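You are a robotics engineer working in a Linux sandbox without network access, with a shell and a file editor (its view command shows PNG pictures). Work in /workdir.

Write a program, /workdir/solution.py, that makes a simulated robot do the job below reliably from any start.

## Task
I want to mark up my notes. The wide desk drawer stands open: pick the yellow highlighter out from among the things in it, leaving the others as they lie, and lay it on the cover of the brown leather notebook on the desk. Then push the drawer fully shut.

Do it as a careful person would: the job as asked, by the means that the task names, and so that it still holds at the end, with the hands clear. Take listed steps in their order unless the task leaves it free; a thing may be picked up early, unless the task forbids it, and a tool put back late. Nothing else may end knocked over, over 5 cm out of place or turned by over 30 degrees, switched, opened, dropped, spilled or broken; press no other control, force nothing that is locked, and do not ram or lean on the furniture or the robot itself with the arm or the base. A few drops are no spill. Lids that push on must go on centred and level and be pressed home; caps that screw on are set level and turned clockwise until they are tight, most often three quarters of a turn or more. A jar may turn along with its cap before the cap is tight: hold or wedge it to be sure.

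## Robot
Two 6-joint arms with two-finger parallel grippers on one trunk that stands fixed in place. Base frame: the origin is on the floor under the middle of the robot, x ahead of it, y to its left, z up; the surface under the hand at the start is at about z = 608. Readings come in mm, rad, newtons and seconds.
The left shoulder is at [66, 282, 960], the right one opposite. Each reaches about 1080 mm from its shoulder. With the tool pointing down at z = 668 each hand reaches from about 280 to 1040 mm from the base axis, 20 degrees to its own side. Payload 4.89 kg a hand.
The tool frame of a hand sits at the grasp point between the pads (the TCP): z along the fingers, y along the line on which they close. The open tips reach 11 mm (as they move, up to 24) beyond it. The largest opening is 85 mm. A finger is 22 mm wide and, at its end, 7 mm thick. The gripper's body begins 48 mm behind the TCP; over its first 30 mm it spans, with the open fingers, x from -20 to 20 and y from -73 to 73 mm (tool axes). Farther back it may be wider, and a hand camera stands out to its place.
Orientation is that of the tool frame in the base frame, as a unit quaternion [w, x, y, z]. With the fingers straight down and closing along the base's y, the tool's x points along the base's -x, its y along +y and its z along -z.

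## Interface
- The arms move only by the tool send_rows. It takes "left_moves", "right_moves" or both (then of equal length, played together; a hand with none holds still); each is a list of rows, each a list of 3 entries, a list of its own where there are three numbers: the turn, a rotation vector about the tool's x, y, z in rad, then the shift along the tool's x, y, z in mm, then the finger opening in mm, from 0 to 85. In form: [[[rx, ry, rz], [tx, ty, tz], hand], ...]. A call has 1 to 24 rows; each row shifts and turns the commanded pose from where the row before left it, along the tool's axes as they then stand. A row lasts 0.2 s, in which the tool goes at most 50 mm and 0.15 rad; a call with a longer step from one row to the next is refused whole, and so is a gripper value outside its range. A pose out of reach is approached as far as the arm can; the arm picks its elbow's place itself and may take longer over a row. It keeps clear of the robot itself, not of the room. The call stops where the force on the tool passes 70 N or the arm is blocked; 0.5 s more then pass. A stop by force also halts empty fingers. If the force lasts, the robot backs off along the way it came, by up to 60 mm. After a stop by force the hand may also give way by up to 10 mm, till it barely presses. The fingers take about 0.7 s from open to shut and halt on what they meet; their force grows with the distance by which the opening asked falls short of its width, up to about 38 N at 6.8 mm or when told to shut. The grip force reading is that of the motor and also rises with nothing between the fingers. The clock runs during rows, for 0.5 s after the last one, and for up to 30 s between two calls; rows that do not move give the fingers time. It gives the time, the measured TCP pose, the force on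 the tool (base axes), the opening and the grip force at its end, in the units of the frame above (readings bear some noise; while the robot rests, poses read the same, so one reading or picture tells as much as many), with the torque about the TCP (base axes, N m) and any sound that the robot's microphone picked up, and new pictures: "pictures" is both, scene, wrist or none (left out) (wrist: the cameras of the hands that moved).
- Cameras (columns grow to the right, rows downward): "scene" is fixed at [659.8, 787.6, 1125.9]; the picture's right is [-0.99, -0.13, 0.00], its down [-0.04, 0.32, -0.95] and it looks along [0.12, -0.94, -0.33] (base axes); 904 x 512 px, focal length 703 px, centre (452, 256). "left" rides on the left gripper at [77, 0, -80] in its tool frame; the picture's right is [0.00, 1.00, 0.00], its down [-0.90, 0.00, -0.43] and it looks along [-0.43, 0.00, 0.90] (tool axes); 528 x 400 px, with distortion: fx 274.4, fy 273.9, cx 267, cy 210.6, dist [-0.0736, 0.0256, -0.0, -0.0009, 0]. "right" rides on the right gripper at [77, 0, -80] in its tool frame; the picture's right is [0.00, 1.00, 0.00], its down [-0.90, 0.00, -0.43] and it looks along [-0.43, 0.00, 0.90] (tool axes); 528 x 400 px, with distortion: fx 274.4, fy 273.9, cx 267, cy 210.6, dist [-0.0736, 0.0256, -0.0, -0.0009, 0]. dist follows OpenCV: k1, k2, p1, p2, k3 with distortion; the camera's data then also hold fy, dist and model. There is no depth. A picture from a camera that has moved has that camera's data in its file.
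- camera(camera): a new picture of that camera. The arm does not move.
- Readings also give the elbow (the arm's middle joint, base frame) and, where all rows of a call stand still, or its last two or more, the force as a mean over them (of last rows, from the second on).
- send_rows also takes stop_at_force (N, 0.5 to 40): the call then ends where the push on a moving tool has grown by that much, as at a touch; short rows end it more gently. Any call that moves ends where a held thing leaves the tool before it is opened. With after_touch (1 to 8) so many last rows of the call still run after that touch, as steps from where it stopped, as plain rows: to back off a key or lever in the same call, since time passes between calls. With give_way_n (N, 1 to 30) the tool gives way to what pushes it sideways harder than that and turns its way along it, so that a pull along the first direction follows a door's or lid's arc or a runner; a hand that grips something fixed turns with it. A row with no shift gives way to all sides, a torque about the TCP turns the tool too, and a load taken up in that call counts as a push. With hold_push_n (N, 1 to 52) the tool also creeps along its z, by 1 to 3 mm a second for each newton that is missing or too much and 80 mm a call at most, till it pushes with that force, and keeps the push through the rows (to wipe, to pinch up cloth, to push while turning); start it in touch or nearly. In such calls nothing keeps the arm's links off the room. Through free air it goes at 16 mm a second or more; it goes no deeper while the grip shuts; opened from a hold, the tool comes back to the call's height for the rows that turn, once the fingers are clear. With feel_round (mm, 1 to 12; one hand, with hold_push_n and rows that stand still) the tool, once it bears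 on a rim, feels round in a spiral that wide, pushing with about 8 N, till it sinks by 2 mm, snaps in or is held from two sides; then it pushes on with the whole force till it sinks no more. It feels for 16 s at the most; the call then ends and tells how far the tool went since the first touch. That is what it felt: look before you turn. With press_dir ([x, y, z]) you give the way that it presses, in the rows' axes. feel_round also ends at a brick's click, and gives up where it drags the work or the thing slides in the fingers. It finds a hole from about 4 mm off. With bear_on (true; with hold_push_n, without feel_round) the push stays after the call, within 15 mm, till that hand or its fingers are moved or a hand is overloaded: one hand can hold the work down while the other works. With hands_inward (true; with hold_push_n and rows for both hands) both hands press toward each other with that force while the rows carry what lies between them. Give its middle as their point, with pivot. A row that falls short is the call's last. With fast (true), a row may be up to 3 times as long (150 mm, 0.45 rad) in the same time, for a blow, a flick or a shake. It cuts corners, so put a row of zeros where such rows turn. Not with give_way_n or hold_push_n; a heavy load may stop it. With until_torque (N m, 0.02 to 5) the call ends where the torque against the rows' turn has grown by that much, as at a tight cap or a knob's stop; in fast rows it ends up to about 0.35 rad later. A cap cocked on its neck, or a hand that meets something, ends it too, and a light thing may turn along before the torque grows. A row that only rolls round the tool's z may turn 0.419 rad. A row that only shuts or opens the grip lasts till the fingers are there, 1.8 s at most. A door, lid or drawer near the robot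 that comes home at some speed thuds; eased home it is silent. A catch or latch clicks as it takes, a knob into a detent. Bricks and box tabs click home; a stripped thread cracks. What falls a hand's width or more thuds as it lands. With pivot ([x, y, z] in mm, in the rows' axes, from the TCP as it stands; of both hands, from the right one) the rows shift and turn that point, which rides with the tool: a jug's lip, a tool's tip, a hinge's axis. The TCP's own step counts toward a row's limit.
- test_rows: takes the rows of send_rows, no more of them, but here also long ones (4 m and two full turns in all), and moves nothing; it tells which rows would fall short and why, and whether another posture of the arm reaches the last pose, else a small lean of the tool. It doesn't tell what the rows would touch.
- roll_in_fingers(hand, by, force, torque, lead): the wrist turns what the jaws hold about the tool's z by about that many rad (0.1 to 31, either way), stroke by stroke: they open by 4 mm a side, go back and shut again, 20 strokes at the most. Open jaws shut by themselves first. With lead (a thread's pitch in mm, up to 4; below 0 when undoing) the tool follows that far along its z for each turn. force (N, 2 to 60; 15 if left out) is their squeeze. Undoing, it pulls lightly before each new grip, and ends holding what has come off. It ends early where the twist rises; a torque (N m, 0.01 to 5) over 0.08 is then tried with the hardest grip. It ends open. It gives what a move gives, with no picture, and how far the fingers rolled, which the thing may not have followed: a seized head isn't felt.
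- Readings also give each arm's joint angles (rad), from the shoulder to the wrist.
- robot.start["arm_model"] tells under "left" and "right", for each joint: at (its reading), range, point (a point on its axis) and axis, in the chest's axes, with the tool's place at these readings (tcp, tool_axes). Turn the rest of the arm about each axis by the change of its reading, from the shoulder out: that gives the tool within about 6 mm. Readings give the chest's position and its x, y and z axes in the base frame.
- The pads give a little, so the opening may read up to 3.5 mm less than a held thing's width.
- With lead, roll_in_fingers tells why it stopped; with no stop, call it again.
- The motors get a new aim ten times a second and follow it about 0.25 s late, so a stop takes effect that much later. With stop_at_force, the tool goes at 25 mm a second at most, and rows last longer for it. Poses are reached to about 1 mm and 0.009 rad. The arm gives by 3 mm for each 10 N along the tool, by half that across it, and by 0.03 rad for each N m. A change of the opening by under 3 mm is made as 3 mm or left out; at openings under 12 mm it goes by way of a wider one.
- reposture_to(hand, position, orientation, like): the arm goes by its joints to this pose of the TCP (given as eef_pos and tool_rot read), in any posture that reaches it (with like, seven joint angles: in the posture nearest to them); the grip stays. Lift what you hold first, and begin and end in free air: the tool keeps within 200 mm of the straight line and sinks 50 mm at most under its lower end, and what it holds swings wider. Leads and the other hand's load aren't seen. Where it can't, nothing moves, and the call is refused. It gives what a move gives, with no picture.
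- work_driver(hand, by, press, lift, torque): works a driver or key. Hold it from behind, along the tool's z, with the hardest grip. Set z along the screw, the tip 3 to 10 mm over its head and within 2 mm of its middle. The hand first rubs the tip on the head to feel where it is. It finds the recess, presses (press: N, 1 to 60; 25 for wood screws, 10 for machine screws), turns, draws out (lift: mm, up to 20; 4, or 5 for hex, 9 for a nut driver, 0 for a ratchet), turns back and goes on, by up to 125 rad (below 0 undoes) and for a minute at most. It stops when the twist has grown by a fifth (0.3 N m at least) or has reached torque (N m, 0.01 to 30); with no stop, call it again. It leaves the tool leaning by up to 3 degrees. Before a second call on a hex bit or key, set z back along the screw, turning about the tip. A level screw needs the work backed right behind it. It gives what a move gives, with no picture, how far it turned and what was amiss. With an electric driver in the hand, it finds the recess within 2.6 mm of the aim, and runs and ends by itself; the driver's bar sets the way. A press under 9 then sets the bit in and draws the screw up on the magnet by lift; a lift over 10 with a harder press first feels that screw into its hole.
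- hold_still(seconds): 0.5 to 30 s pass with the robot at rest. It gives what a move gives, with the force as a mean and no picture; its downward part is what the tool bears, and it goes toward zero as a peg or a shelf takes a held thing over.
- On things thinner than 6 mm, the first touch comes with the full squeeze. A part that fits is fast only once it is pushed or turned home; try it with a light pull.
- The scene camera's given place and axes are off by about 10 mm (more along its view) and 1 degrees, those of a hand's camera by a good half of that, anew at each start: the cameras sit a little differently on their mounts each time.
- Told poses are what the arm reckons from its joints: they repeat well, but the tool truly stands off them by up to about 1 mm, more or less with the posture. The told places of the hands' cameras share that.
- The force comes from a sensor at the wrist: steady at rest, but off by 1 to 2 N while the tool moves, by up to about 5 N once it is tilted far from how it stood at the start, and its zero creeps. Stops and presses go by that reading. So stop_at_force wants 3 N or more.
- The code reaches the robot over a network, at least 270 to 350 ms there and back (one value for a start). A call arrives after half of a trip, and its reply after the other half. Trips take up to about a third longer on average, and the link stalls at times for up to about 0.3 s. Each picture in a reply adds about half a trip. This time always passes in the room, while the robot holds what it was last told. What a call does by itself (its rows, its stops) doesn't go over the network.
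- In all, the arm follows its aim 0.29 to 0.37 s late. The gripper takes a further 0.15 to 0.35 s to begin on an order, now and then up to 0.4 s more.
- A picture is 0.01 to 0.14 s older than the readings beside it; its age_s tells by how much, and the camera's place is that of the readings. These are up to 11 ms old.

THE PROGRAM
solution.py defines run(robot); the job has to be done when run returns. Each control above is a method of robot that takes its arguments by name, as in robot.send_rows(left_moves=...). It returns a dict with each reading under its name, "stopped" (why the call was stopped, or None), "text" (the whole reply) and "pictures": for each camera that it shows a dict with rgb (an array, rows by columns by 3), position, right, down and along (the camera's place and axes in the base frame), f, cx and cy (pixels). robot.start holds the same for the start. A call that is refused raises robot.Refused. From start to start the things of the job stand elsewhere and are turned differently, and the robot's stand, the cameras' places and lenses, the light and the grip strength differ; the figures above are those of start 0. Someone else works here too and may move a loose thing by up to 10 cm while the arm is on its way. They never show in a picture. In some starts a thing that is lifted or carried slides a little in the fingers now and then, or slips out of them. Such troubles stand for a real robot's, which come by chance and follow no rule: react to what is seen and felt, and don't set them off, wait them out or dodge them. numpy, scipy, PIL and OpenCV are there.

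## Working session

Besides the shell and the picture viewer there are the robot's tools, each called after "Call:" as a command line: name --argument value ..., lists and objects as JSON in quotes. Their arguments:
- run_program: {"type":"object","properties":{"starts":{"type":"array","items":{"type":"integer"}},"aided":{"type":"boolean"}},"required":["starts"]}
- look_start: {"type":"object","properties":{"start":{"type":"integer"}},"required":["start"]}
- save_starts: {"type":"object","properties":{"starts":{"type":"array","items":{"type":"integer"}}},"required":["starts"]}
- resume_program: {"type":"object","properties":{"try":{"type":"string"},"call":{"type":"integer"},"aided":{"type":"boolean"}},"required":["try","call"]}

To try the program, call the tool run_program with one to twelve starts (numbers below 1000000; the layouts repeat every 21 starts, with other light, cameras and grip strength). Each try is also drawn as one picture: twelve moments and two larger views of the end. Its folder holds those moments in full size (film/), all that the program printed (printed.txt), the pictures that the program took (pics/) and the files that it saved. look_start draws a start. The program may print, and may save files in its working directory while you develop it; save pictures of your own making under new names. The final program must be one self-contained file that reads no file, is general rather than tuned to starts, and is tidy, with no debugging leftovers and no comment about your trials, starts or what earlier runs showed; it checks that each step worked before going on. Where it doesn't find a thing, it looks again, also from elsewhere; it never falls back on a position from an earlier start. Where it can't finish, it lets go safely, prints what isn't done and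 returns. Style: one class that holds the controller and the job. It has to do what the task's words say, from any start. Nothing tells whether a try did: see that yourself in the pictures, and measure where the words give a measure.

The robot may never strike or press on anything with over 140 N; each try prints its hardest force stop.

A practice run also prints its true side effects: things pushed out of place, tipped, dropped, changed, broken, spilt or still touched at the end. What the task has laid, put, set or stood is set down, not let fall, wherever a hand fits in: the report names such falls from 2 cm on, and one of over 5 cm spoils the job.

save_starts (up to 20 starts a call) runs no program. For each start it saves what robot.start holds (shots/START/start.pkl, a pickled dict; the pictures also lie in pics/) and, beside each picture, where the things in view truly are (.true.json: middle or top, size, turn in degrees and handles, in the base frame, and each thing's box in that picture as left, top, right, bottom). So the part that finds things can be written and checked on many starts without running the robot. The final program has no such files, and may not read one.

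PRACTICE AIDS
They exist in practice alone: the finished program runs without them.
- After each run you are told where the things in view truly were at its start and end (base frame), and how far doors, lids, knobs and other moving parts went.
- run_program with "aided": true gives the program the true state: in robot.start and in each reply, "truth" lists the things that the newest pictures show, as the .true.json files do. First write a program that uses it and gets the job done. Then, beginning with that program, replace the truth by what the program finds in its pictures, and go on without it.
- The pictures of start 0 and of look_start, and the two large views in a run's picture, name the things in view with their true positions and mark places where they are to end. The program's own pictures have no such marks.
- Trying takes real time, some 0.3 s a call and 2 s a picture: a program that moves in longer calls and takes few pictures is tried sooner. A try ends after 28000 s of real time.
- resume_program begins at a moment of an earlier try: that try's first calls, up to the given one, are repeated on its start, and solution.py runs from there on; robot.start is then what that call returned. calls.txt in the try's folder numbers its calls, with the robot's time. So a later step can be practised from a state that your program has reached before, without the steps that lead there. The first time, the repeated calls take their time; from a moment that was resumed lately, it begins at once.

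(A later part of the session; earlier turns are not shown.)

```bash
cd /workdir && sed -n 330,680p main.py
```

```text
        for view in views:
            grey = np.sqrt(cv2.cvtColor(view.rgb, cv2.COLOR_RGB2GRAY).astype(np.float32))
            grey = cv2.normalize(grey, None, 0, 255, cv2.NORM_MINMAX).astype(np.uint8)
            lines = cv2.createLineSegmentDetector().detect(grey)[0]
            need(lines is not None, "no edges are in sight")
            lines = lines.reshape(-1, 2, 2)
            columns, rows = lines.mean(1).astype(int).T
            lines = lines[view.free[rows, columns] > 0]
            ends = [self.on_level(view, self.rays(view, lines[:, i]), FRONT_TOP) for i in (0, 1)]
            run = ends[0] - ends[1]
            angles.append(np.arctan2(run[:, 0], -run[:, 1]))
            weights.append(((lines[:, 0] - lines[:, 1]) ** 2).sum(1))
        choices = np.radians(np.arange(-75, 75, 0.2))
        off = wrap(2 * (np.concatenate(angles) - choices[:, None])) / 2
        return choices[(np.exp(-(off / 0.025) ** 2) @ np.concatenate(weights)).argmax()]

    def steps(self, view, us, height):
        """The change of log colour across level lines that run along the desk, for each u."""
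        vs = self.in_desk(view.position)[1] + np.arange(-300, 300, 6.0)
        before, behind = (self.sample(view, self.at(us[:, None] + d, vs, height)) for d in (-3, 3))
        change = behind - before
        share = np.minimum(change[..., 0].count(1) / 40, 1)
        return np.ma.median(change, 1).filled(0) * share[:, None]

    def find_front(self, views, low, high):
        """The u of the drawer front's inner face, by the bright band of its top."""
        us = np.arange(low, high)
        inner = sum(-self.steps(view, us, FRONT_TOP).mean(1) for view in views)
        outer = sum(self.steps(view, us - FRONT_THICKNESS, FRONT_TOP)[:, 2] for view in views)
        score = np.sqrt(inner.clip(0) * outer.clip(0))
        need(score.max() > 0.08, "the drawer's front is not in sight")
        return us[score.argmax()]

    def find_edge(self, views, low, high):
        """The u of the desk top's edge, by its lower and its upper border."""
        us = np.arange(low, high)
        lower = sum(np.linalg.norm(self.steps(view, us, DESK_UNDERSIDE), axis=1) for view in views)
        upper = sum(self.steps(view, us, DESK_TOP).mean(1) for view in views)
        score = np.sqrt(lower * upper.clip(0))
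        need(score.max() > 0.08, "the desk's edge is not in sight")
        return us[score.argmax()]

    def rough_edge(self):
        """The desk's edge or, until that is measured, the nearest that it can be."""
        return self.edge or self.front + 160

    def find_handle(self, view):
        """The drawer's front (u) and middle (v), by the dark bar of its handle."""
        back = HANDLE_STANDOFF + FRONT_THICKNESS
        us = self.front - back + np.arange(-30.0, 30)
        vs = self.middle + np.arange(-350, 350, 4.0)
        before, bar, behind = (self.sample(view, self.at(us[:, None] + d, vs, HANDLE_HEIGHT))[..., 0]
                               for d in (-10, 0, 10))
        ridge = (np.ma.minimum(before, behind) - bar).filled(0).clip(0, 1)
        score = 2 * cv2.blur(ridge, (27, 3)) - 2 * cv2.blur(ridge, (75, 3))
        i, j = np.unravel_index(score.argmax(), score.shape)
        return (us[i] + back, vs[j]) if score[i, j] > 0.3 else None

    def find_book(self, view):
        """The notebook's cover: a brown rectangle of its size with bare desk round it."""
        cell = 4.0
        us = self.rough_edge() + np.arange(-120, 480, cell)
        vs = self.middle + np.arange(-560, 560, cell)
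        tones = self.sample(view, self.at(us[:, None], vs, COVER_TOP))
        red, yellow = (tones.data[..., i] - tones.data[..., i + 1] for i in (0, 1))
        known = ~tones.mask[..., 0] & (us[:, None] > us[0] + 120)
        known &= ~ndimage.binary_dilation(self.is_yellow(tones.data))
        if not known.any():
            return None
        warmth = red - 0.7 * yellow
        warmth = (warmth - np.percentile(warmth[known], 25) - 0.1) / 0.1
        brown = warmth.clip(0, 1).astype(np.float32) * (known & (red < 0.75) & (yellow > -0.1))
        bare = known - brown
        on_desk = (us[:, None] > us[0] + 130) & (abs(vs - self.middle) < 420)
        grid = np.stack(np.meshgrid(*[np.arange(-40, 41) * cell] * 2, indexing="ij"), -1)
        best = None
        for yaw in np.radians(np.arange(0, 180, 3)):
            outside = (abs(grid @ turn(yaw * UP)[:2, :2]) - COVER_HALF).max(-1)
            cover, ring = (k.astype(np.float32) / k.sum() for k in (outside < 0, (outside > 6) & (outside < 24)))
            brown_in, bare_in, brown_out, bare_out = (
                cv2.filter2D(image, -1, kernel, borderType=cv2.BORDER_CONSTANT)
                for kernel in (cover, ring) for image in (brown, bare))
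            fits = (brown_in > 0.25) & (bare_in < 0.25 * brown_in) & (bare_out > 0.12) & (brown_out < 0.3 * bare_out)
            score = np.where(fits & on_desk, brown_in - bare_in - brown_out, 0)
            i, j = np.unravel_index(score.argmax(), score.shape)
            if score[i, j] > (best.score if best else 0):
                best = SimpleNamespace(centre=self.at(us[i], vs[j], COVER_TOP), score=score[i, j],
                                       axes=turn((self.heading + yaw) * UP))
        return best

    def off_cover(self, points):
        """How far points lie outside the notebook's cover; negative inside it."""
        return (abs((points - self.book.centre) @ self.book.axes)[..., :2] - COVER_HALF).max(-1)

    # ---------------------------------------------------------------- the highlighter

    @staticmethod
    def is_yellow(tones):
        red, yellow = tones[..., 0] - tones[..., 1], tones[..., 1] - tones[..., 2]
        return (yellow > 0.42 + 0.4 * red.clip(0)) & (red > -0.2) & (red < 0.36)

    def yellow_patches(self, view):
        """The rays through each yellow patch of a picture."""
        mask = cv2.morphologyEx(self.is_yellow(view.tones).astype(np.uint8), cv2.MORPH_OPEN, np.ones((3, 3)))
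        count, labels, stats, _ = cv2.connectedComponentsWithStats(
            cv2.morphologyEx(mask, cv2.MORPH_CLOSE, np.ones((7, 7))))
        return [self.rays(view, np.argwhere(labels == i)[:, ::-1])
                for i in range(1, count) if 60 < stats[i, cv2.CC_STAT_AREA] < 30000]

    @staticmethod
    def beside(view, rays, pen):
        """Where rays pass the highlighter's axis: how far along it and how far to its side."""
        normal = unit(np.cross(rays, pen.axis))
        towards = np.cross(rays, normal)
        offset = view.position - pen.centre
        return (towards @ offset) / (towards @ pen.axis), normal @ offset

    def extent(self, view, rays, pen):
        """Where the yellow part begins and ends along the axis, allowing for a slanting view of its ends."""
        along, slant = self.beside(view, rays, pen)[0], abs(rays @ pen.axis)
        overlap = 0.8 * PEN_RADIUS * slant / np.sqrt(1.001 - slant ** 2)
        return np.percentile(along + overlap, 0.3), np.percentile(along - overlap, 99.7)

    def shows(self, view, pen):
        """Whether the picture is yellow along the middle part of the highlighter's axis."""
        pixels = self.project(view, pen.centre + np.linspace(-45, 45, 31)[None, :, None] * pen.axis)
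        return self.is_yellow(cv2.remap(view.tones, pixels.astype(np.float32), None, cv2.INTER_LINEAR)).mean() > 0.4

    def find_pen(self, view):
        """A yellow bar of the highlighter's size, in the drawer, on things in it or on the desk."""
        best, least = None, 2.2
        for rays, height in itertools.product(self.yellow_patches(view), (DRAWER_FLOOR, 650, DESK_TOP, COVER_TOP)):
            points = self.on_level(view, rays, height + PEN_RADIUS)
            pen = SimpleNamespace(centre=points.mean(0), axis=np.linalg.eigh(np.cov(points.T))[1][:, 2])
            u, v, _ = self.in_desk(pen.centre)
            nearest = self.front if height < DESK_TOP else self.rough_edge() - 60
            if not nearest < u < self.rough_edge() + 480 or abs(v - self.middle) > 480:
                continue
            along, across = self.beside(view, rays, pen)
            widths = [np.ptp(across[part]) for part in np.array_split(np.argsort(along), 4)]
            misfit = (abs(np.ptp(along) - YELLOW_LENGTH) / 20 + abs(np.mean(widths) - 16) / 5
                      + np.ptp(widths) / 10 + 0.4 * (height == 650))
            if misfit < least:
                best, least = pen, misfit
        return best

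    def trace(self, view, pen):
        """Rays through the highlighter's middle line, and all the rays through its yellow part."""
        parts = []
        for rays in self.yellow_patches(view):
            along, across = self.beside(view, rays, pen)
            if np.mean((abs(along) < 90) & (abs(across) < 30)) > 0.7:
                parts.append(rays)
        if not parts:
            return None
        rays = np.vstack(parts)
        along, across = self.beside(view, rays, pen)
        slices = (abs(along - place) < 4 for place in np.arange(along.min() + 14, along.max() - 12, 8))
        middle = [unit(rays[s].mean(0)) for s in slices if s.any() and 12 < np.ptp(across[s]) < 23]
        return (np.array(middle), rays) if len(middle) >= 4 else None

    def fit_pen(self, views, pen):
        """Refine the highlighter's axis; None if it is not there. One view leaves its height as it is."""
        for _ in range(2):
            traces = [(view, *found) for view in views if (found := self.trace(view, pen))]
            if 2 * len(traces) <= len(views):
                return None
            side, start = unit(np.cross(UP, pen.axis)), pen
            spread = np.array([30, 0.3, 30, 0.3] if len(views) > 1 else [30, 0.3, 0.1, 0.001])

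            def moved(x):
                return SimpleNamespace(centre=start.centre + x[0] * side + x[2] * UP,
                                       axis=unit(start.axis + x[1] * side + x[3] * UP))

            def misses(x):
                return np.concatenate([self.beside(view, middle, moved(x))[1] for view, middle, _ in traces])

            best = least_squares(lambda x: np.r_[2 * misses(x), x / spread], np.zeros(4),
                                 loss="soft_l1", x_scale=spread).x
            pen = moved(best)
        if np.percentile(abs(misses(best)), 85) > 2:
            return None
        ends = np.array([self.extent(view, rays, pen) for view, _, rays in traces])
        low, high = np.percentile(ends[:, 0], 35), np.percentile(ends[:, 1], 65)
        pen.length, pen.seen = high - low, (low, high)
        if pen.length > YELLOW_LENGTH - 14:
            pen.centre = pen.centre + (low + high) / 2 * pen.axis
        return pen if pen.length < YELLOW_LENGTH + 22 else None

    def still_there(self, pen):
        """The highlighter as the hand's camera sees it now, if it has kept its place."""
        view = self.picture()
        seen = self.fit_pen([view], pen)
        if seen is None or seen.length < 55:
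            return pen if self.shows(view, pen) else None
        slid = max(-seen.seen[0], seen.seen[1]) - YELLOW_LENGTH / 2
        seen.centre = seen.centre + ((pen.centre - seen.centre) @ seen.axis) * seen.axis
        kept = slid < 16 and np.linalg.norm(seen.centre - pen.centre) < 5 and seen.axis @ pen.axis > 0.995
        return seen if kept else None

    def search(self, finder, last, what):
        """Look for a thing: where it last was, then through the fixed camera, then from many places."""
        def views():
            if last is not None:
                yield self.look_at(last.centre)
            yield self.picture("scene")
            places = ((self.front + 120, (-120, 0, 400), 0.0), (self.rough_edge() + 200, (-140, 0, 450), 0.0),
                      (self.rough_edge(), (-290, 0, 250), 0.45))
            for (u, eye, tilt), v in itertools.product(places, (0, 220, -220)):
                yield self.look(self.at(u, self.middle + v, 650), eye, tilt=tilt)

        found = next(filter(None, map(finder, views())), None)
        need(found, f"the {what} is not to be seen")
        return found

    # ---------------------------------------------------------------- what stands round it

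    def outlines(self, views, centre):
        """Points on the edges of the things round a place, by sweeping a level through the views.

        Low, faint edges without a change of hue are shadows and are left out.
        """
        heights = centre[2] + np.arange(-30, 96, 2.0)
        size, plain = views[0].rgb.shape[1::-1], []
        for view in views:
            image = cv2.undistort(view.rgb, view.matrix, view.dist).astype(np.float32)
            image = cv2.GaussianBlur(np.sqrt(image / image.mean()), (0, 0), 0.8)
            free = cv2.undistort(view.free, view.matrix, view.dist)
            plain.append((view, image, (image - cv2.GaussianBlur(image, (0, 0), 2.5)) * free[..., None], free))

        def level(view, height):
            return view.matrix @ view.axes.T @ np.c_[[1, 0, 0], [0, 1, 0], height * UP - view.position]

        clouds = []
        for view, image, detail, free in plain[-5:]:
            slopes = [(400 * cv2.Sobel(image, cv2.CV_32F, *order)).astype(np.int16) for order in ((1, 0), (0, 1))]
            rows, columns = np.nonzero(cv2.Canny(*slopes, 30, 60, L2gradient=True) * free)
            rays = np.c_[columns, rows, np.ones(len(rows))] @ np.linalg.inv(view.matrix).T @ view.axes.T
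            near = np.linalg.norm((self.on_level(view, rays, centre[2] + 35) - centre)[:, :2], axis=1) < 190
            rows, columns, rays = rows[near], columns[near], rays[near]

            def window(product):
                return cv2.blur(product, (5, 5))[rows, columns].sum(1)

            own, likeness = window(detail * detail) + 1e-4, []
            for height in heights:
                warps = (cv2.warpPerspective(other_detail, level(view, height) @ np.linalg.inv(level(other, height)),
                                             size) for other, _, other_detail, _ in plain if other is not view)
                each = [2 * window(warp * detail) / (own + window(warp * warp)) for warp in warps]
                likeness.append(np.sort(each, 0)[-4:].mean(0))
            likeness = np.array(likeness)
            height, best = heights[likeness.argmax(0)], likeness.max(0)
            rival = np.where(abs(heights[:, None] - height) > 12, likeness, -1).max(0)
            sure = (best > 0.7) & (best - rival > 0.12) & (height > heights[0]) & (height < heights[-1])
            red, green = np.log(image[..., 0] + 0.1), np.log(image[..., 1] + 0.1)
            hue, shade = (cv2.morphologyEx(tone, cv2.MORPH_GRADIENT, np.ones((5, 5)))[rows, columns]
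                          for tone in (cv2.blur(red - green, (3, 3)), green))
            sure &= (hue > 0.07) | (shade > 0.5) | (height > centre[2] + 3)
            clouds.append(self.on_level(view, rays[sure], height[sure]))
        confirmed = [cloud[cKDTree(np.vstack(clouds[:i] + clouds[i + 1:])).query(cloud, k=4)[0][:, -1] < 3]
                     for i, cloud in enumerate(clouds)]
        return np.vstack(confirmed)

    def free_space(self, points, pen):
        """A function that gives the distance from places to the furniture and to the other things."""
        cell, half = 2.0, 100
        corner = self.in_desk(pen.centre) - [half * cell, half * cell, 12]
        us, vs = (corner[i] + cell * np.arange(2 * half) for i in (0, 1))
        tops = np.full((2 * half, 2 * half), -np.inf)
        along = (points - pen.centre) @ pen.axis
        aside = np.linalg.norm(np.cross(points - pen.centre, pen.axis), axis=1)
        above = points[:, 2] - pen.centre[2] - along.clip(-PEN_HALF, PEN_HALF) * pen.axis[2]
        own = (abs(along) < PEN_HALF + 5) & (aside < np.where(above < 0, 16, 13))
        things = self.in_desk(points[~own & (above > -5)])
        index = np.round((things - corner)[:, :2] / cell).astype(int)
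        inside = ((index >= 0) & (index < 2 * half)).all(1)
        np.maximum.at(tops, tuple(index[inside].T), things[inside, 2])
        tops[(us > self.front - FRONT_THICKNESS - 1) & (us < self.front + 1)] = FRONT_TOP
        tops[(us > self.front) & (us < self.front + 12)] = FRONT_TOP - 25
        if pen.centre[2] < DESK_UNDERSIDE:
            tops[us > self.edge - 1] = DESK_TOP
        cover = self.off_cover(self.at(us[:, None], vs, 0))
        if pen.centre[2] < COVER_TOP:
            tops[cover < 2] = COVER_TOP
        solid = corner[2] + cell * np.arange(100) <= tops[..., None] + cell / 2
        solid[0, 0, 0] = True
        distance = ndimage.distance_transform_edt(~solid, sampling=cell) - cell / 2

        def room(places):
            index = np.moveaxis((self.in_desk(places) - corner) / cell, -1, 0)
            return ndimage.map_coordinates(distance, index, order=1, cval=50.0)

        return room

    def survey(self):
        """Look closely at the notebook and all round the highlighter; give the free space there."""
        book_view = self.look_at(self.book.centre)
        u, _, z = self.in_desk(self.pen.centre)
        back = -150 if z > DESK_UNDERSIDE else max(-150, self.front - u)
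        views = [self.look(self.pen.centre, (back + du, dv, dz), yaw, tilt) for du, dv, dz, yaw, tilt in SURVEY]
        if self.hand not in self.mount:
            self.calibrate([book_view] + views)
            self.heading = self.find_heading([book_view] + views) if self.edge is None else self.heading
        if z < DESK_UNDERSIDE:
            self.front = self.find_front(views, self.front - 35, self.front + 35)
        if self.edge is None:
            self.edge = self.find_edge([book_view] + views, self.front + 100, self.front + 330)
        self.book = self.find_book(book_view) or self.search(self.find_book, None, "notebook")
        guesses = filter(None, itertools.chain(map(self.find_pen, views[::-1]), [self.pen]))
        pen = next(filter(None, (self.fit_pen(views, guess) for guess in guesses)), None)
        need(pen and pen.length > 70, "the highlighter is not where it was")
        level = min((DRAWER_FLOOR, DESK_TOP, COVER_TOP), key=lambda z: abs(z + PEN_RADIUS - pen.centre[2]))
        self.lies_flat = -8 < pen.centre[2] - PEN_RADIUS - level < 3 and abs(pen.axis[2]) < 0.08
        if self.lies_flat:
            pen.centre[2], pen.axis = level + PEN_RADIUS, unit(pen.axis * [1, 1, 0])
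        self.pen = pen
        return self.free_space(self.outlines(views, pen.centre), pen)

    # ---------------------------------------------------------------- planning

    def plan_lay(self, held, pitches, start):
        """The best pose that lays a highlighter, whose middle is at `held` in the tool, on the cover."""
        yaws = np.radians(np.arange(0, 360, 10))
        spots = np.array(list(itertools.product(range(-72, 73, 8), range(-48, 49, 8), [PEN_RADIUS])))
        centres = (self.book.centre + spots @ self.book.axes.T)[:, None]
        level = turn(yaws[:, None] * UP) @ TOOL_DOWN
        overhang = np.maximum(*(self.off_cover(centres + end * level[..., 0]) for end in (-PEN_HALF, PEN_HALF)))
        off_centre = 0.5 * np.linalg.norm(spots[:, :2], axis=1)[:, None] + 2 * (overhang + 6).clip(0)
        best, first_twist = None, self.posture(*start)[2]
        for pitch, extra in pitches:
            axes = level @ turn([0, pitch, 0])
            position = centres - axes @ held
            span, _, twist = self.posture(position + 35 * UP, axes)
            cost = off_centre + 0.3 * (span - 765).clip(0) + extra + 3 * abs(twist - first_twist)
            cost[~self.reaches(position + 35 * UP, axes) | (overhang > 15)] = np.inf
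            i, j = np.unravel_index(cost.argmin(), cost.shape)
            if cost[i, j] < (best.cost if best else np.inf):
                best = SimpleNamespace(position=position[i, j], axes=axes[j], cost=cost[i, j],
                                       centre=centres[i, 0], axis=level[j, :, 0])
        return best

    def way_out(self, pen):
        """Steps from the grasp: up over the other things, then out from under the desk's edge."""
        if pen.centre[2] > DESK_UNDERSIDE:
            return np.array([20 * UP, 30 * UP])
        line = pen.centre + np.linspace(-PEN_HALF, PEN_HALF, 14)[:, None] * pen.axis
        for back in range(0, 200, 4):
            points = line - self.at(back, 0, 0)
            if min(self.edge - self.in_desk(points)[:, 0].max(), self.off_cover(points).min()) > PEN_RADIUS + 6:
                break
        lift = max(DESK_UNDERSIDE - 24 - line[:, 2].max(), 0)
```

```bash
cd /workdir && sed -n 680,1000p main.py; cat dbg.py; cat drop.py; cat rd.py
```

```text
        lift = max(DESK_UNDERSIDE - 24 - line[:, 2].max(), 0)
        return np.array([lift * UP, self.at(-back, 0, lift)])

    @staticmethod
    def grasp_pose(pen, grasp):
        x = grasp.way * pen.axis
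        y = unit(np.cross(x, UP))
        axes = np.c_[x, y, np.cross(x, y)] @ grasp.lean
        return pen.centre - axes @ grasp.held, axes

    def plan_grasp(self, room):
        """The grasp with the best room round the hand from which the notebook can be reached too."""
        pen, grasps = self.pen, []
        shape, wanted = self.hand_shape(NARROW)
        out = self.way_out(pen)
        path = np.array([0 * UP, out.mean(0), out[1]])
        for pitch, roll, offset, way in itertools.product(np.radians(range(-35, 36, 5)), (0, -0.1, 0.1, -0.2, 0.2),
                                                          range(-36, 37, 6), (1, -1)):
            lean = turn([roll, 0, 0]) @ turn([0, pitch, 0])
            lowest = max(lean[2] @ [x, y, FINGER_TIP] for x in (-10, 10) for y in (-20, 20))
            depth = (lowest - (PEN_RADIUS - 1.5)) / lean[2, 2]
            grasp = SimpleNamespace(way=way, lean=lean, pitch=pitch, out=out, held=depth * UP + offset * lean[0])
            position, axes = self.grasp_pose(pen, grasp)
            if depth < FINGER_TIP - 0.5 and self.reaches(position + np.array([0 * UP, 190 * UP]), axes).all():
                gaps = room(position + path[:, None] + shape @ axes.T) - wanted
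                grasp.room = gaps.min()
                grasp.cost = (6 * max(4 - grasp.room, 0) + 20 * max(-grasp.room, 0) - gaps.clip(max=0).sum()
                              + 10 * abs(pitch) + 40 * abs(roll) + 2 * depth + (offset / 8) ** 2
                              + 2 * abs(self.posture(position, axes)[2])
                              + 40 * sum(np.linalg.norm(position - place) < 11 for place in self.blocked))
                grasps.append(grasp)
        grasps = sorted(grasps, key=lambda grasp: grasp.cost)[:300]
        for grasp in grasps:
            lay = self.plan_lay(grasp.held, [(grasp.pitch, 0)], self.grasp_pose(pen, grasp))
            grasp.cost += lay.cost if lay else 150
        for grasp in sorted(grasps, key=lambda grasp: grasp.cost)[:40]:
            position, axes = self.grasp_pose(pen, grasp)
            if self.can_follow((self.over(position), axes), (position, axes)):
                return grasp
        return None

    @staticmethod
    def over(position):
        """The place over a position from which the hand can travel freely."""
        return np.r_[position[:2], max(TRAVEL_HEIGHT + 10, position[2] + 5)]

    def plan_push(self):
        """A hand, and its pose with the closed fingertips on the front above the handle."""
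        stroke = self.at(self.edge + DESK_OVERHANG + FRONT_THICKNESS - self.front, 0, 0)
        back, first = self.at(-30, 0, 0), self.hand
        for self.hand, tilt, aside in itertools.product(sorted(HANDS, key=lambda hand: hand != first), (0.96, 1.13),
                                                        sorted(range(-300, 301, 60), key=abs)):
            axes = turn(-tilt * self.at(0, 1, 0)) @ turn(self.heading * UP) @ TOOL_DOWN
            touch = self.at(self.front - FRONT_THICKNESS, self.middle + aside, PUSH_HEIGHT) - axes @ [-10, 0, 24]
            path = touch + np.array([back + 140 * UP, back, stroke - back / 2, stroke + 4 * back + 140 * UP])
            home = path[2] + self.hand_shape(0)[0] @ axes.T
            near_book = np.vstack([home[abs(home[:, 2] - COVER_TOP) < 30], home + path[3] - path[2]])
            roomy = (self.reaches(path, axes).all() and self.posture(path, axes)[0].min() > SPAN_MIN + 40
                     and self.off_cover(near_book).min() > 0)
            if roomy and self.can_follow(*((place, axes) for place in path)):
                hand, self.hand = self.hand, first
                return hand, touch, axes
        self.hand = first
        raise RuntimeError("the drawer's front is out of reach")

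    # ---------------------------------------------------------------- the steps of the job

    def take_stock(self):
        """Find the drawer, the notebook and the highlighter roughly; after a setback, from a new place."""
        if self.setbacks:
            place = np.array(OVERVIEWS[(self.setbacks - 1) % len(OVERVIEWS)], float)
            self.use(HANDS[int(place[1] < 0)])
            self.go(place, TOOL_DOWN)
            close, scene = [self.picture()], self.picture("scene")
        else:
            place = np.mean([self.state[hand + "_eef_pos"] for hand in HANDS], 0)
            *close, scene = (self.make_view(name, self.robot.start["pictures"][name]) for name in (*HANDS, "scene"))
        self.heading = self.find_heading(close)
        u, self.middle, _ = self.in_desk(place)
        self.front = self.find_front(close, u - 300, u + 350)
        self.middle = next(filter(None, map(self.find_handle, close)), (None, self.middle))[1]
        books = filter(None, map(self.find_book, [*close, scene]))
        self.book = max(books, key=lambda book: book.score, default=None)
        self.pen = next(filter(None, map(self.find_pen, [*close, scene])), None)
        self.choose_hand()
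        self.book = self.book or self.search(self.find_book, None, "notebook")

    def choose_hand(self):
        places = [self.pen.centre if self.pen else self.at(self.front + 110, self.middle, 0)]
        places += [self.book.centre] if self.book else []
        self.use(min(HANDS, key=lambda hand: max(np.linalg.norm((p - self.shoulder[hand])[:2]) for p in places)))

    def descend(self, grasp):
        """Lower the open fingers round the highlighter, looking at it on the way and feeling for the floor."""
        for height, speed in ((70, 25), (35, 20), (6, 12)):
            pen = self.still_there(self.pen)
            need(pen, "the highlighter has moved")
            position, axes = self.grasp_pose(pen, grasp)
            if not self.move(position + height * UP, axes, speed=speed, guard=5):
                break
        else:
            if not self.move(position - (6 if self.lies_flat else 0) * UP, axes, speed=5, guard=4):
                self.shift(1.5 * UP)
        if self.pose()[0][2] > position[2] + 4:
            self.blocked.append(position)
            raise RuntimeError("the hand met something on its way down")

    def pick(self):
        """Take the highlighter and lift it over the desk's level."""
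        self.choose_hand()
        grasp = self.plan_grasp(self.survey())
        if (grasp is None or grasp.room < 0) and not self.pulled and self.pen.centre[2] < DESK_UNDERSIDE:
            self.pull_drawer()
            grasp = self.plan_grasp(self.survey())
        need(grasp and grasp.room > -6, "there is no room to take the highlighter")
        position, axes = self.grasp_pose(self.pen, grasp)
        self.go(self.over(position + 70 * UP), axes, opening=NARROW)
        self.descend(grasp)
        need(self.shows(self.picture(), self.pen), "the highlighter is not between the fingers")
        grasp.position, grasp.axes = self.pose()
        self.grasp = grasp
        self.grip(0)
        need(self.holding(), "the fingers did not close on the highlighter")
        for place in (*(grasp.position + grasp.out), self.over(grasp.position + grasp.out[1])):
            self.move(place, grasp.axes, speed=70)
            need(self.holding() and not self.state["stopped"], "the highlighter slipped out on the way up")

    def check_hold(self):
        """Make sure that the highlighter is in the fingers, and note how it has slid in them."""
        position, axes = self.pose()
        view = self.picture()
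        along = axes @ turn([0, self.grasp.pitch, 0])[0]
        pen = SimpleNamespace(centre=position + axes @ self.grasp.held, axis=along)
        need(self.holding() and self.yellow_patches(view), "the highlighter is no longer in the fingers")
        seen = self.fit_pen([view], pen)
        if seen:
            self.grasp.held = self.grasp.held + ((seen.centre - pen.centre) @ along) * (along @ axes)
        return view

    def hover(self):
        """Carry the highlighter to just over the notebook, following it if it has been moved."""
        self.check_hold()
        for _ in range(5):
            pitches = [(self.grasp.pitch + more, 150 * abs(more)) for more in np.arange(-4, 5) * 0.1]
            lay = self.plan_lay(self.grasp.held, [p for p in pitches if abs(p[0]) < PITCH_MAX], self.pose())
            need(lay, "the notebook is out of this hand's reach")
            self.go(lay.position + 38 * UP, lay.axes, speed=100)
            planned, held, view = self.book, self.grasp.held, self.check_hold()
            self.book = self.find_book(view) or self.search(self.find_book, None, "notebook")
            kept = max(np.linalg.norm(self.book.centre - planned.centre), np.linalg.norm(self.grasp.held - held)) < 14
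            if kept and np.linalg.norm(self.pose()[0] - lay.position) < 50:
                return lay
        raise RuntimeError("the notebook does not keep its place")

    def lay(self):
        """Lower the highlighter till it lies on the cover, and let go."""
        lay = self.hover()
        self.move(lay.position + 6 * UP, lay.axes, speed=25, guard=12)
        need(self.holding(), "the highlighter slipped out over the notebook")
        for guard in (5, 15):
            need(not self.move(lay.position - 8 * UP, lay.axes, speed=6, guard=guard), "the cover was not felt")
            need(self.holding(), "the highlighter slipped out over the notebook")
            if self.pose()[0][2] < lay.position[2] + 4:
                break
        need(self.pose()[0][2] < lay.position[2] + 15, "something is in the way on the notebook")
        self.grip(NARROW + 6)
        self.pen, self.grasp = SimpleNamespace(centre=lay.centre, axis=lay.axis), None
        need(self.shift(35 * UP, speed=40), "the hand could not leave the highlighter")

    def lies_on_cover(self):
        view = self.look_at(self.book.centre)
        self.book = self.find_book(view) or self.search(self.find_book, None, "notebook")
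        self.pen = self.find_pen(view) or self.search(self.find_pen, self.pen, "highlighter")
        ends = self.pen.centre + np.array([[-1], [1]]) * YELLOW_LENGTH / 2 * self.pen.axis
        return (self.pen.centre[2] > DESK_TOP and self.off_cover(self.pen.centre) < -20
                and self.off_cover(ends).max() < 20)

    def pull_drawer(self):
        """Hook the fingers behind the drawer's front and draw it out further, for more room."""
        self.pulled = True
        inward = self.at(1, 0, 0)
        axes = turn(self.heading * UP) @ TOOL_DOWN
        hook = self.at(self.front + 24, self.middle, FRONT_TOP + FINGER_TIP - 16)
        self.go(self.over(hook), axes, opening=0)
        need(self.move(hook, axes, speed=25, guard=5), "the hand met something behind the drawer's front")
        if self.move(hook - 26 * inward, axes, speed=12):
            self.move(hook - 85 * inward, axes, speed=20, guard=15)
        drawn = max((hook - self.pose()[0]) @ inward - 13, 0)
        self.shift(18 * inward, speed=40)
        self.rise()
        self.front -= drawn
        self.pen.centre = self.pen.centre - drawn * inward

    def shut_drawer(self):
        """Push the drawer home, slowly, till it stands firm where the desk's edge says it should."""
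        inward = self.at(1, 0, 0)
        view = self.look(self.at(self.front, self.middle, FRONT_TOP), (-90, 0, 280))
        self.front, self.middle = self.find_handle(view) or (self.front, self.middle)
        hand, touch, axes = self.plan_push()
        self.use(hand)
        stroke = self.edge + DESK_OVERHANG + FRONT_THICKNESS - self.front
        self.go(touch - 30 * inward + 140 * UP, axes, opening=0)
        need(self.move(touch - 30 * inward, axes, speed=25, guard=8), "the hand met something before the drawer")

        idle = self.state[self.hand + "_contact_force"]

        def pushed():
            return (self.pose()[0] - touch) @ inward

        def force():
            return inward @ np.subtract(idle, self.state[self.hand + "_contact_force"])

        if stroke > 40 and self.move(touch + 15 * inward, axes, speed=15):
            firm = np.clip(force() + 10, 45, 55)
            self.move(touch + (stroke - 6) * inward, axes, speed=25, guard=15)
        else:
            firm = 50
            self.move(touch + (stroke - 6) * inward, axes, speed=10, guard=15)
        for _ in range(40):
            if force() > firm or pushed() > stroke + 15 or not self.shift(1.5 * inward):
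                break
        depth, pressed = pushed(), force() > firm or self.state["stopped"]
        self.front += max(depth, 0)
        self.shift(-20 * inward, speed=30)
        self.go(touch + (depth - 120) * inward, axes, speed=80)
        self.shift(140 * UP, speed=100)
        need(pressed and abs(depth - stroke) < 10, "the drawer did not come home")
        seen = self.find_handle(self.look(self.at(self.edge, self.middle, FRONT_TOP), (-110, 0, 260)))
        self.front = seen[0] if seen else self.front
        need(self.front > self.edge + DESK_OVERHANG + FRONT_THICKNESS - 10, "the drawer stands open again")

    def let_go(self):
        """Set a held highlighter back, or note where a lost one fell, and bring the hand into free air."""
        if self.grasp and not self.holding():
            u, v, _ = self.in_desk(self.pose()[0])
            self.pen.centre = self.at(u, v, DESK_TOP if u > self.edge else DRAWER_FLOOR)
        elif self.grasp:
            self.rise()
            inner, outer = self.grasp.position + self.grasp.out
            self.move(self.over(outer), self.grasp.axes, speed=100)
            if all(self.move(place, speed=25, guard=8) for place in (outer, inner)):
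                self.move(self.grasp.position, speed=12, guard=6)
        if self.opening[self.hand] == 0 and self.state[self.hand + "_opening"] > 3:
            self.grip(max(NARROW, self.state[self.hand + "_opening"] + 8))
        self.grasp = None
        self.rise()

    def fetch(self):
        if self.edge is None:
            self.take_stock()
        if self.setbacks or self.pen is None:
            self.pen = self.search(self.find_pen, self.pen, "highlighter")
        self.pick()
        self.lay()
        need(self.lies_on_cover(), "the highlighter did not stay on the cover")

    def confirm(self):
        if not self.lies_on_cover():
            self.fetch()

    def attempt(self, step):
        """Do a step, and begin it anew after a setback. True once it has worked."""
        troubles = (RuntimeError, ValueError, IndexError, cv2.error, self.robot.Refused)
        for self.setbacks in range(TRIES):
            try:
                step()
                return True
            except troubles as setback:
                print(f"Setback: {setback}.")
            try:
                self.let_go()
            except troubles as setback:
                print(f"Setback while letting go: {setback}.")
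        return False

    def run(self):
        if not self.attempt(self.fetch):
            print("Not done: the highlighter is not on the notebook, and the drawer is still open.")
        elif not self.attempt(self.shut_drawer):
            print("Not done: the highlighter is on the notebook, but the drawer is not shut.")
        elif not self.attempt(self.confirm):
            print("Not done: the drawer is shut, but the highlighter is no longer on the notebook.")
        else:
            print("Done: the highlighter lies on the notebook and the drawer is shut.")


def run(robot):
    HighlighterJob(robot).run()


import pickle
np.set_printoptions(precision=0, suppress=True, linewidth=220)
class Rec:
    def __init__(s, r): s.r=r; s.start=r.start; s.Refused=r.Refused; s.log=[('start',None,r.start)]
    def __getattr__(s, n):
        def f(**k):
            x=getattr(s.r,n)(**k); s.log.append((n,k,x))
            if x.get('stopped') and 'as much as was asked' not in x['stopped']: print('   #%d'%(len(s.log)-1), x['stopped'][:70])
            return x
        return f
class Dbg(HighlighterJob):
    def say(s,*a): print('#%d t%.0f'%(len(s.robot.log)-1,s.state['t']),s.hand[0],*a)
    def plan_grasp(s,room):
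        g=super().plan_grasp(room); s.say('book',s.book.centre[:2],'pen',s.pen.centre,s.lies_flat,g and (g.way,g.lean[2].round(2).tolist()[:2],g.held,'room %.1f'%g.room)); return g
    def let_go(s):
        s.say('let_go'); super().let_go()
    def pull_drawer(s):
        super().pull_drawer(); s.say('pulled front %.0f'%s.front)
def run(robot):
    r=Rec(robot)
    try: Dbg(r).run()
    finally: pickle.dump(r.log,open('log.pkl','wb'))


class Drop(Dbg):
    dropped=False
    def hover(s):
        if not s.dropped:
            s.dropped=True
            rng=np.random.default_rng(int(abs(s.robot.start['left_eef_pos'][0]*10+s.robot.start['pictures']['scene']['rgb'].sum()))%100000)
            lay=s.plan_lay(s.grasp.held,[(s.grasp.pitch,0)],s.pose())
            f=rng.choice([0.1,0.2,0.3,0.4,0.5,0.6,0.8]); p,a=s.pose()
            rows=s.rows((p,a),(lay.position+38*UP,lay.axes),8,0.05); n=int(len(rows)*f)
            for i in range(0,n,24): s.state=s.robot.send_rows(**{s.hand+'_moves':rows[i:min(i+24,n)]})
            s.say('DROP',f,s.pose()[0]); s.grip(30); s.grip(0)
        return super().hover()
def run(robot):
    r=Rec(robot)
    try: Drop(r).run()
    finally: pickle.dump(r.log,open('log.pkl','wb'))
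import pickle,sys,numpy as np,cv2
# rd.py RUN a b : print calls, sheet of pictures
L=pickle.load(open(sys.argv[1]+'/log.pkl','rb')); a,b=int(sys.argv[2]),int(sys.argv[3])
ims=[]
for i,(n,k,x) in enumerate(L):
    if not a<=i<=b: continue
    if n=='camera':
        im=cv2.resize(x['pictures'][k['camera']]['rgb'],(440,333),interpolation=cv2.INTER_AREA); cv2.putText(im,f'{i}',(5,20),0,.6,(255,255,0),2); ims.append(im)
    elif n=='send_rows':
        h='left' if 'left_moves' in k else 'right'
        print(i,'t%.1f'%x['t'],h[0],len(k[h+'_moves']),'g',k.get('stop_at_force'),x[h+'_eef_pos'],'F',x[h+'_contact_force'],'op',x[h+'_opening'],x[h+'_grip_force'],x['stopped'] or '',x.get('sound',''),[l for l in x['text'].split('\n') if not l.startswith(('left','right','chest','t:','stopped'))] if len(sys.argv)>4 else '')
if ims:
    while len(ims)%4: ims.append(ims[0]*0)
    cv2.imwrite('m0.png',np.vstack([np.hstack(ims[i:i+4]) for i in range(0,len(ims),4)])[...,::-1])
```

```bash
cd /workdir && ls runs | tail -20; cat runs/010_start29/printed.txt; python3 rd.py runs/010_start29 28 48 v
```

```text
006_start3
007_start3
008_start10
008_start3
008_start5
008_start7
008_start8
008_start9
009_start11
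009_start21
009_start24
009_start30
009_start6
009_start9
010_start22
010_start23
010_start25
010_start28
010_start29
010_start31
#27 t29 l book [939.  82.] pen [691.  49. 616.] True (1, [-0.42, -0.1], array([11.,  0., 27.]), 'room 4.4')
   #42 stopped in row 8 (left hand): the held thing left the tool; the comman
Setback: the highlighter slipped out on the way up.
#42 t70 l let_go
#70 t95 l book [939.  82.] pen [703.  51. 616.] True (1, [-0.34, 0.0], array([11.,  0., 24.]), 'room 5.8')
#86 t136 l DROP 0.3 [782.  64. 831.]
Setback: the highlighter is no longer in the fingers.
#89 t139 l let_go
#117 t164 l book [939.  82.] pen [773.  61. 616.] True (1, [0.26, 0.0], array([-12.,   0.,  22.]), 'room 4.0')
Done: the highlighter lies on the notebook and the drawer is shut.
28 t43.3 l 4 g None [713.1, 46.9, 829.8] F [1.8, 0.2, 2.3] op 25.5 0.1   []
30 t49.5 l 24 g 5 [713.5, 47.0, 711.9] F [1.5, 0.9, 1.7] op 25.5 0.0   []
31 t50.7 l 1 g 5 [713.5, 46.8, 706.8] F [1.3, -0.1, 1.4] op 25.5 0.0   []
33 t53.9 l 9 g 5 [713.4, 45.8, 672.1] F [1.2, 0.1, 1.9] op 25.5 0.1   []
35 t57.9 l 13 g 5 [713.2, 45.9, 642.5] F [1.5, 0.3, 1.7] op 25.5 0.0   []
36 t60.8 l 12 g 4 [712.7, 45.7, 635.3] F [1.1, 0.0, 2.5] op 25.5 0.0 stopped in row 10 (left hand): the force on the tool changed by as much as was asked; the commanded pose now lies on the row's line, as far along as the tool got  []
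37 t61.9 l 1 g None [712.7, 45.7, 636.4] F [1.3, -0.1, 2.2] op 25.5 0.0   []
39 t64.1 l 1 g None [712.7, 45.7, 636.4] F [1.4, -0.1, 2.1] op 16.7 36.0   []
40 t66.4 l 7 g None [712.2, 45.6, 721.7] F [1.2, 0.6, 1.0] op 16.7 36.4   []
41 t67.6 l 1 g None [713.3, 45.9, 720.3] F [1.6, 0.6, 1.3] op 16.7 36.0   []
42 t69.9 l 8 g None [712.3, 45.2, 820.7] F [1.2, 0.0, 1.0] op 0.0 29.2 stopped in row 8 (left hand): the held thing left the tool; the commanded pose is now the measured one  []
44 t71.9 l 4 g None [663.9, 45.5, 838.3] F [1.0, 0.7, -0.4] op 85.1 0.0   []
47 t75.4 l 9 g None [864.5, 90.6, 991.7] F [-0.6, 0.3, -0.2] op 85.1 0.1   []
```

```bash
cd /workdir && ls runs/010_start29 runs/010_start29/film; cat runs/010_start29/*.txt | grep -v '^[0-9]' | head -40; python3 rd.py runs/010_start29 72 150 | cut -c1-170
```

```text
runs/010_start29:
calls.txt
film
film.png
log.pkl
pics
printed.txt
solution.py

runs/010_start29/film:
00_0s.png
01_18s.png
02_41s.png
03_64s.png
04_81s.png
05_104s.png
06_120s.png
07_145s.png
08_174s.png
09_207s.png
10_250s.png
11_280s.png
#27 t29 l book [939.  82.] pen [691.  49. 616.] True (1, [-0.42, -0.1], array([11.,  0., 27.]), 'room 4.4')
   #42 stopped in row 8 (left hand): the held thing left the tool; the comman
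Setback: the highlighter slipped out on the way up.
#42 t70 l let_go
#70 t95 l book [939.  82.] pen [703.  51. 616.] True (1, [-0.34, 0.0], array([11.,  0., 24.]), 'room 5.8')
#86 t136 l DROP 0.3 [782.  64. 831.]
Setback: the highlighter is no longer in the fingers.
#89 t139 l let_go
#117 t164 l book [939.  82.] pen [773.  61. 616.] True (1, [0.26, 0.0], array([-12.,   0.,  22.]), 'room 4.0')
Done: the highlighter lies on the notebook and the drawer is shut.
73 t111.6 l 24 g 5 [721.3, 50.5, 715.2] F [1.2, 0.3, 1.2] op 25.8 0.0   
74 t113.0 l 2 g 5 [721.4, 50.4, 706.2] F [1.2, 0.5, 1.3] op 25.8 0.1   
76 t116.3 l 10 g 5 [721.4, 49.6, 669.3] F [1.4, 0.3, 1.2] op 25.8 0.1   
78 t120.2 l 12 g 5 [722.6, 49.6, 641.2] F [1.8, 0.2, 1.2] op 25.8 0.1   
79 t123.2 l 13 g 4 [722.4, 49.8, 633.6] F [1.0, -0.1, 2.7] op 25.8 0.0 stopped in row 11 (left hand): the force on the tool changed by as much as was asked; the commanded
80 t124.3 l 1 g None [722.4, 50.0, 634.8] F [1.1, 0.1, 1.6] op 25.8 0.2   
82 t126.6 l 1 g None [722.4, 50.0, 634.8] F [1.4, 0.0, 1.2] op 16.7 35.6   
83 t128.9 l 7 g None [722.9, 49.8, 719.2] F [1.0, -0.4, 0.6] op 16.7 35.6   
84 t130.1 l 1 g None [722.8, 49.8, 719.2] F [1.4, 0.4, 0.3] op 16.7 35.5   
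85 t132.6 l 8 g None [721.3, 50.0, 830.5] F [0.8, -0.2, 0.4] op 16.7 35.8   
86 t136.2 l 13 g None [782.3, 64.3, 830.9] F [0.9, 0.6, 0.6] op 16.7 35.9   
87 t137.7 l 1 g None [782.2, 64.2, 830.8] F [0.8, 0.5, 0.6] op 30.4 0.1   
88 t139.3 l 1 g None [782.2, 64.2, 830.8] F [1.0, 0.4, 0.8] op 0.0 28.6   
91 t142.2 l 6 g None [728.9, 64.6, 838.1] F [0.7, 0.4, -0.1] op 84.7 0.0   
94 t145.2 l 7 g None [864.9, 91.0, 991.9] F [-0.7, 0.5, 0.2] op 84.7 0.1   
97 t148.7 l 9 g None [649.0, 59.6, 872.5] F [-0.1, 1.4, -0.6] op 84.7 0.0   
100 t151.0 l 3 g None [675.5, 58.7, 881.6] F [-0.5, 0.1, 0.2] op 84.7 0.1   
103 t153.7 l 5 g None [692.8, 96.7, 826.7] F [0.3, 0.2, 0.5] op 84.7 0.0   
106 t156.4 l 5 g None [786.2, 104.3, 826.1] F [0.0, 0.5, -0.2] op 84.7 0.0   
109 t158.7 l 3 g None [785.3, 13.9, 825.9] F [0.3, 1.0, -0.4] op 84.7 0.0   
112 t161.6 l 6 g None [692.2, 23.1, 826.6] F [-0.2, 1.1, 0.0] op 84.7 0.0   
115 t164.5 l 6 g None [741.9, 60.1, 821.5] F [0.0, 0.3, 0.1] op 84.7 0.1   
118 t176.2 l 5 g None [757.6, 53.2, 830.0] F [-1.2, 0.1, -1.1] op 25.5 0.1   
120 t182.4 l 24 g 5 [759.2, 53.0, 713.6] F [-0.2, 0.9, -0.9] op 25.5 0.1   
121 t183.8 l 2 g 5 [758.7, 53.4, 703.2] F [-0.1, 0.5, -0.4] op 25.5 0.1   
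123 t187.0 l 9 g 5 [759.1, 52.4, 669.7] F [-0.7, 0.8, -0.9] op 25.5 0.1   
125 t191.0 l 13 g 5 [759.4, 52.6, 640.5] F [-0.6, 0.6, -0.5] op 25.5 0.1   
126 t194.1 l 12 g 4 [759.1, 52.6, 633.4] F [-0.2, 0.8, 0.3] op 25.5 0.5 stopped in row 11 (left hand): the force on the tool changed by as much as was asked; the commande
127 t195.2 l 1 g None [759.0, 52.6, 634.6] F [0.0, 1.3, -0.3] op 25.5 0.0   
129 t197.4 l 1 g None [759.0, 52.6, 634.5] F [0.3, 0.9, -0.4] op 15.6 35.6   
130 t199.8 l 7 g None [758.3, 52.2, 719.6] F [-0.4, 0.8, -1.8] op 15.6 35.9   
131 t201.1 l 2 g None [735.5, 52.3, 719.3] F [-0.3, 0.9, -1.4] op 15.6 36.6   
132 t203.7 l 8 g None [735.3, 52.1, 829.9] F [-0.1, 0.9, -1.3] op 15.6 36.1   
134 t207.1 l 10 g None [918.1, 82.3, 833.3] F [-1.0, 1.1, -0.7] op 15.6 35.8   
136 t210.3 l 7 g 12 [919.4, 81.9, 801.0] F [-0.7, 1.3, -0.8] op 15.6 35.8   
137 t213.1 l 13 g 5 [919.3, 82.3, 795.0] F [-0.4, 0.7, 0.3] op 15.6 35.3 stopped in row 10 (left hand): the force on the tool changed by as much as was asked; the command
138 t214.9 l 1 g None [919.3, 82.3, 795.1] F [-0.5, 1.4, -0.8] op 31.5 0.1   
139 t216.8 l 5 g None [919.1, 82.4, 829.7] F [0.2, 1.4, -1.2] op 31.5 0.0   
141 t219.3 l 6 g None [869.2, 91.0, 992.0] F [0.5, 1.5, -0.4] op 84.7 0.0   
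144 t223.4 l 10 g None [595.3, 22.7, 922.3] F [0.3, 0.7, 0.4] op 84.7 0.0   
147 t226.7 l 8 g None [531.4, 20.4, 833.6] F [-0.2, 2.9, -1.8] op 0.0 26.1   
148 t232.5 l 24 g 8 [532.4, 20.2, 718.4] F [-0.2, 3.6, -1.6] op 0.0 26.8   
149 t234.4 l 5 g 8 [532.5, 20.5, 693.8] F [0.1, 2.5, -1.8] op 0.0 27.2   
150 t238.3 l 15 g None [572.8, 19.7, 694.5] F [-10.7, 4.3, -2.1] op 0.0 25.9   
```

```bash
cd /workdir && for s in 22 23 25 28 31; do echo == $s; cat runs/010_start$s/printed.txt; done; echo; cat runs/005_start4/printed.txt | head -20; grep -l "left the tool" runs/*/printed.txt
```

```text
== 22
#27 t30 r book [ 675. -719.] pen [ 591. -518.  616.] True (1, [-0.09, 0.0], array([ 0.,  0., 17.]), 'room 4.8')
#43 t77 r DROP 0.5 [ 634. -620.  832.]
Setback: the highlighter is no longer in the fingers.
#46 t80 r let_go
#74 t106 r book [ 675. -719.] pen [ 609. -503.  616.] True (1, [0.0, -0.2], array([30.,  0., 20.]), 'room 4.0')
Done: the highlighter lies on the notebook and the drawer is shut.
== 23
#27 t29 r book [ 989. -225.] pen [785. -50. 616.] True (1, [-0.17, 0.0], array([ 0.,  0., 18.]), 'room 4.4')
#43 t73 r DROP 0.1 [805. -66. 830.]
Setback: the highlighter is no longer in the fingers.
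#46 t76 r let_go
#74 t102 r book [ 989. -225.] pen [802. -66. 616.] True (-1, [-0.34, 0.0], array([ 0.,  0., 19.]), 'room 3.7')
Done: the highlighter lies on the notebook and the drawer is shut.
== 25
#27 t30 r book [932. -56.] pen [734.   2. 616.] True (1, [0.17, -0.1], array([ 6.,  0., 19.]), 'room 3.3')
#43 t77 r DROP 0.8 [888. -46. 833.]
Setback: the highlighter is no longer in the fingers.
#46 t80 r let_go
#74 t106 r book [932. -56.] pen [888. -46. 776.] True (1, [0.25, -0.2], array([-12.,   0.,  26.]), 'room 0.0')
Done: the highlighter lies on the notebook and the drawer is shut.
== 28
#27 t28 l book [978. 177.] pen [784.   1. 616.] True (1, [-0.26, 0.0], array([-6.,  0., 17.]), 'room 4.4')
Setback: the highlighter has moved.
#34 t52 l let_go
#63 t81 l book [978. 177.] pen [842.  19. 616.] True (1, [0.34, 0.0], array([ 0.,  0., 19.]), 'room 11.3')
#79 t121 l DROP 0.6 [896. 110. 830.]
Setback: the highlighter is no longer in the fingers.
#82 t124 l let_go
#110 t148 l book [978. 177.] pen [904. 110. 776.] True (1, [0.34, 0.0], array([ 0.,  0., 19.]), 'room 7.4')
Done: the highlighter lies on the notebook and the drawer is shut.
== 31
#27 t30 l book [908.  51.] pen [734. -48. 616.] True (-1, [-0.26, 0.1], array([ 6.,  0., 22.]), 'room 4.3')
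#44 t82 l DROP 0.8 [855.  26. 834.]
Setback: the highlighter is no longer in the fingers.
#47 t85 l let_go
#76 t114 l book [908.  51.] pen [859.  60. 776.] True (1, [0.17, 0.0], array([-30.,   0.,  23.]), 'room 7.8')
Done: the highlighter lies on the notebook and the drawer is shut.

#18 t28 r survey head -0.2 front 608 edge 826 book [930.2 -56.3 768. ] pen [735.8   1.6 616.5] len 111 True
#18 t28 r grasp (1, [0.34, 0.0, 0.94], array([33.8,  0. ,  7.2]), 'room 4.5 cost 22', array([-4.,  0., 70.]))
   #26 stop stopped in row 10 (right hand): the force on the tool change [764.8, 4.7, 633.5] [-1.2, 0.3, 0.9]
#29 t62 r grip 0 16.8 [764.7   4.6 634.4]
   #31 stop stopped in row 4 (right hand): the held thing left the tool; [760.6, 5.0, 704.4] [-0.6, 0.0, 0.5]
Setback: the highlighter slipped out on the way up.
#31 t65 r let_go
#50 t91 r survey head -0.2 front 608 edge 826 book [930.2 -56.3 768. ] pen [737.1   2.4 616.5] len 112 True
#50 t91 r grasp (1, [0.34, 0.0, 0.94], array([33.8,  0. ,  7.2]), 'room 4.0 cost 22', array([ 0.,  0., 70.]))
   #58 stop stopped in row 12 (right hand): the force on the tool change [765.4, 7.3, 633.4] [-0.7, 0.4, 0.6]
#61 t124 r grip 0 16.8 [765.3   7.3 634.3]
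#64 t129 r held [30.7  0.   8.3]
#66 t133 r held [32.4  0.   7.7]
   #68 stop stopped in row 10 (right hand): the force on the tool change [954.8, -47.6, 794.6] [-1.1, 0.1, 1.4]
#69 t141 r grip 32.0 32.4 [954.8 -47.5 794.6]
#100 t202 r shut front-edge 42
Done: the highlighter lies on the notebook and the drawer is shut.
runs/005_start4/printed.txt
runs/010_start29/printed.txt
```

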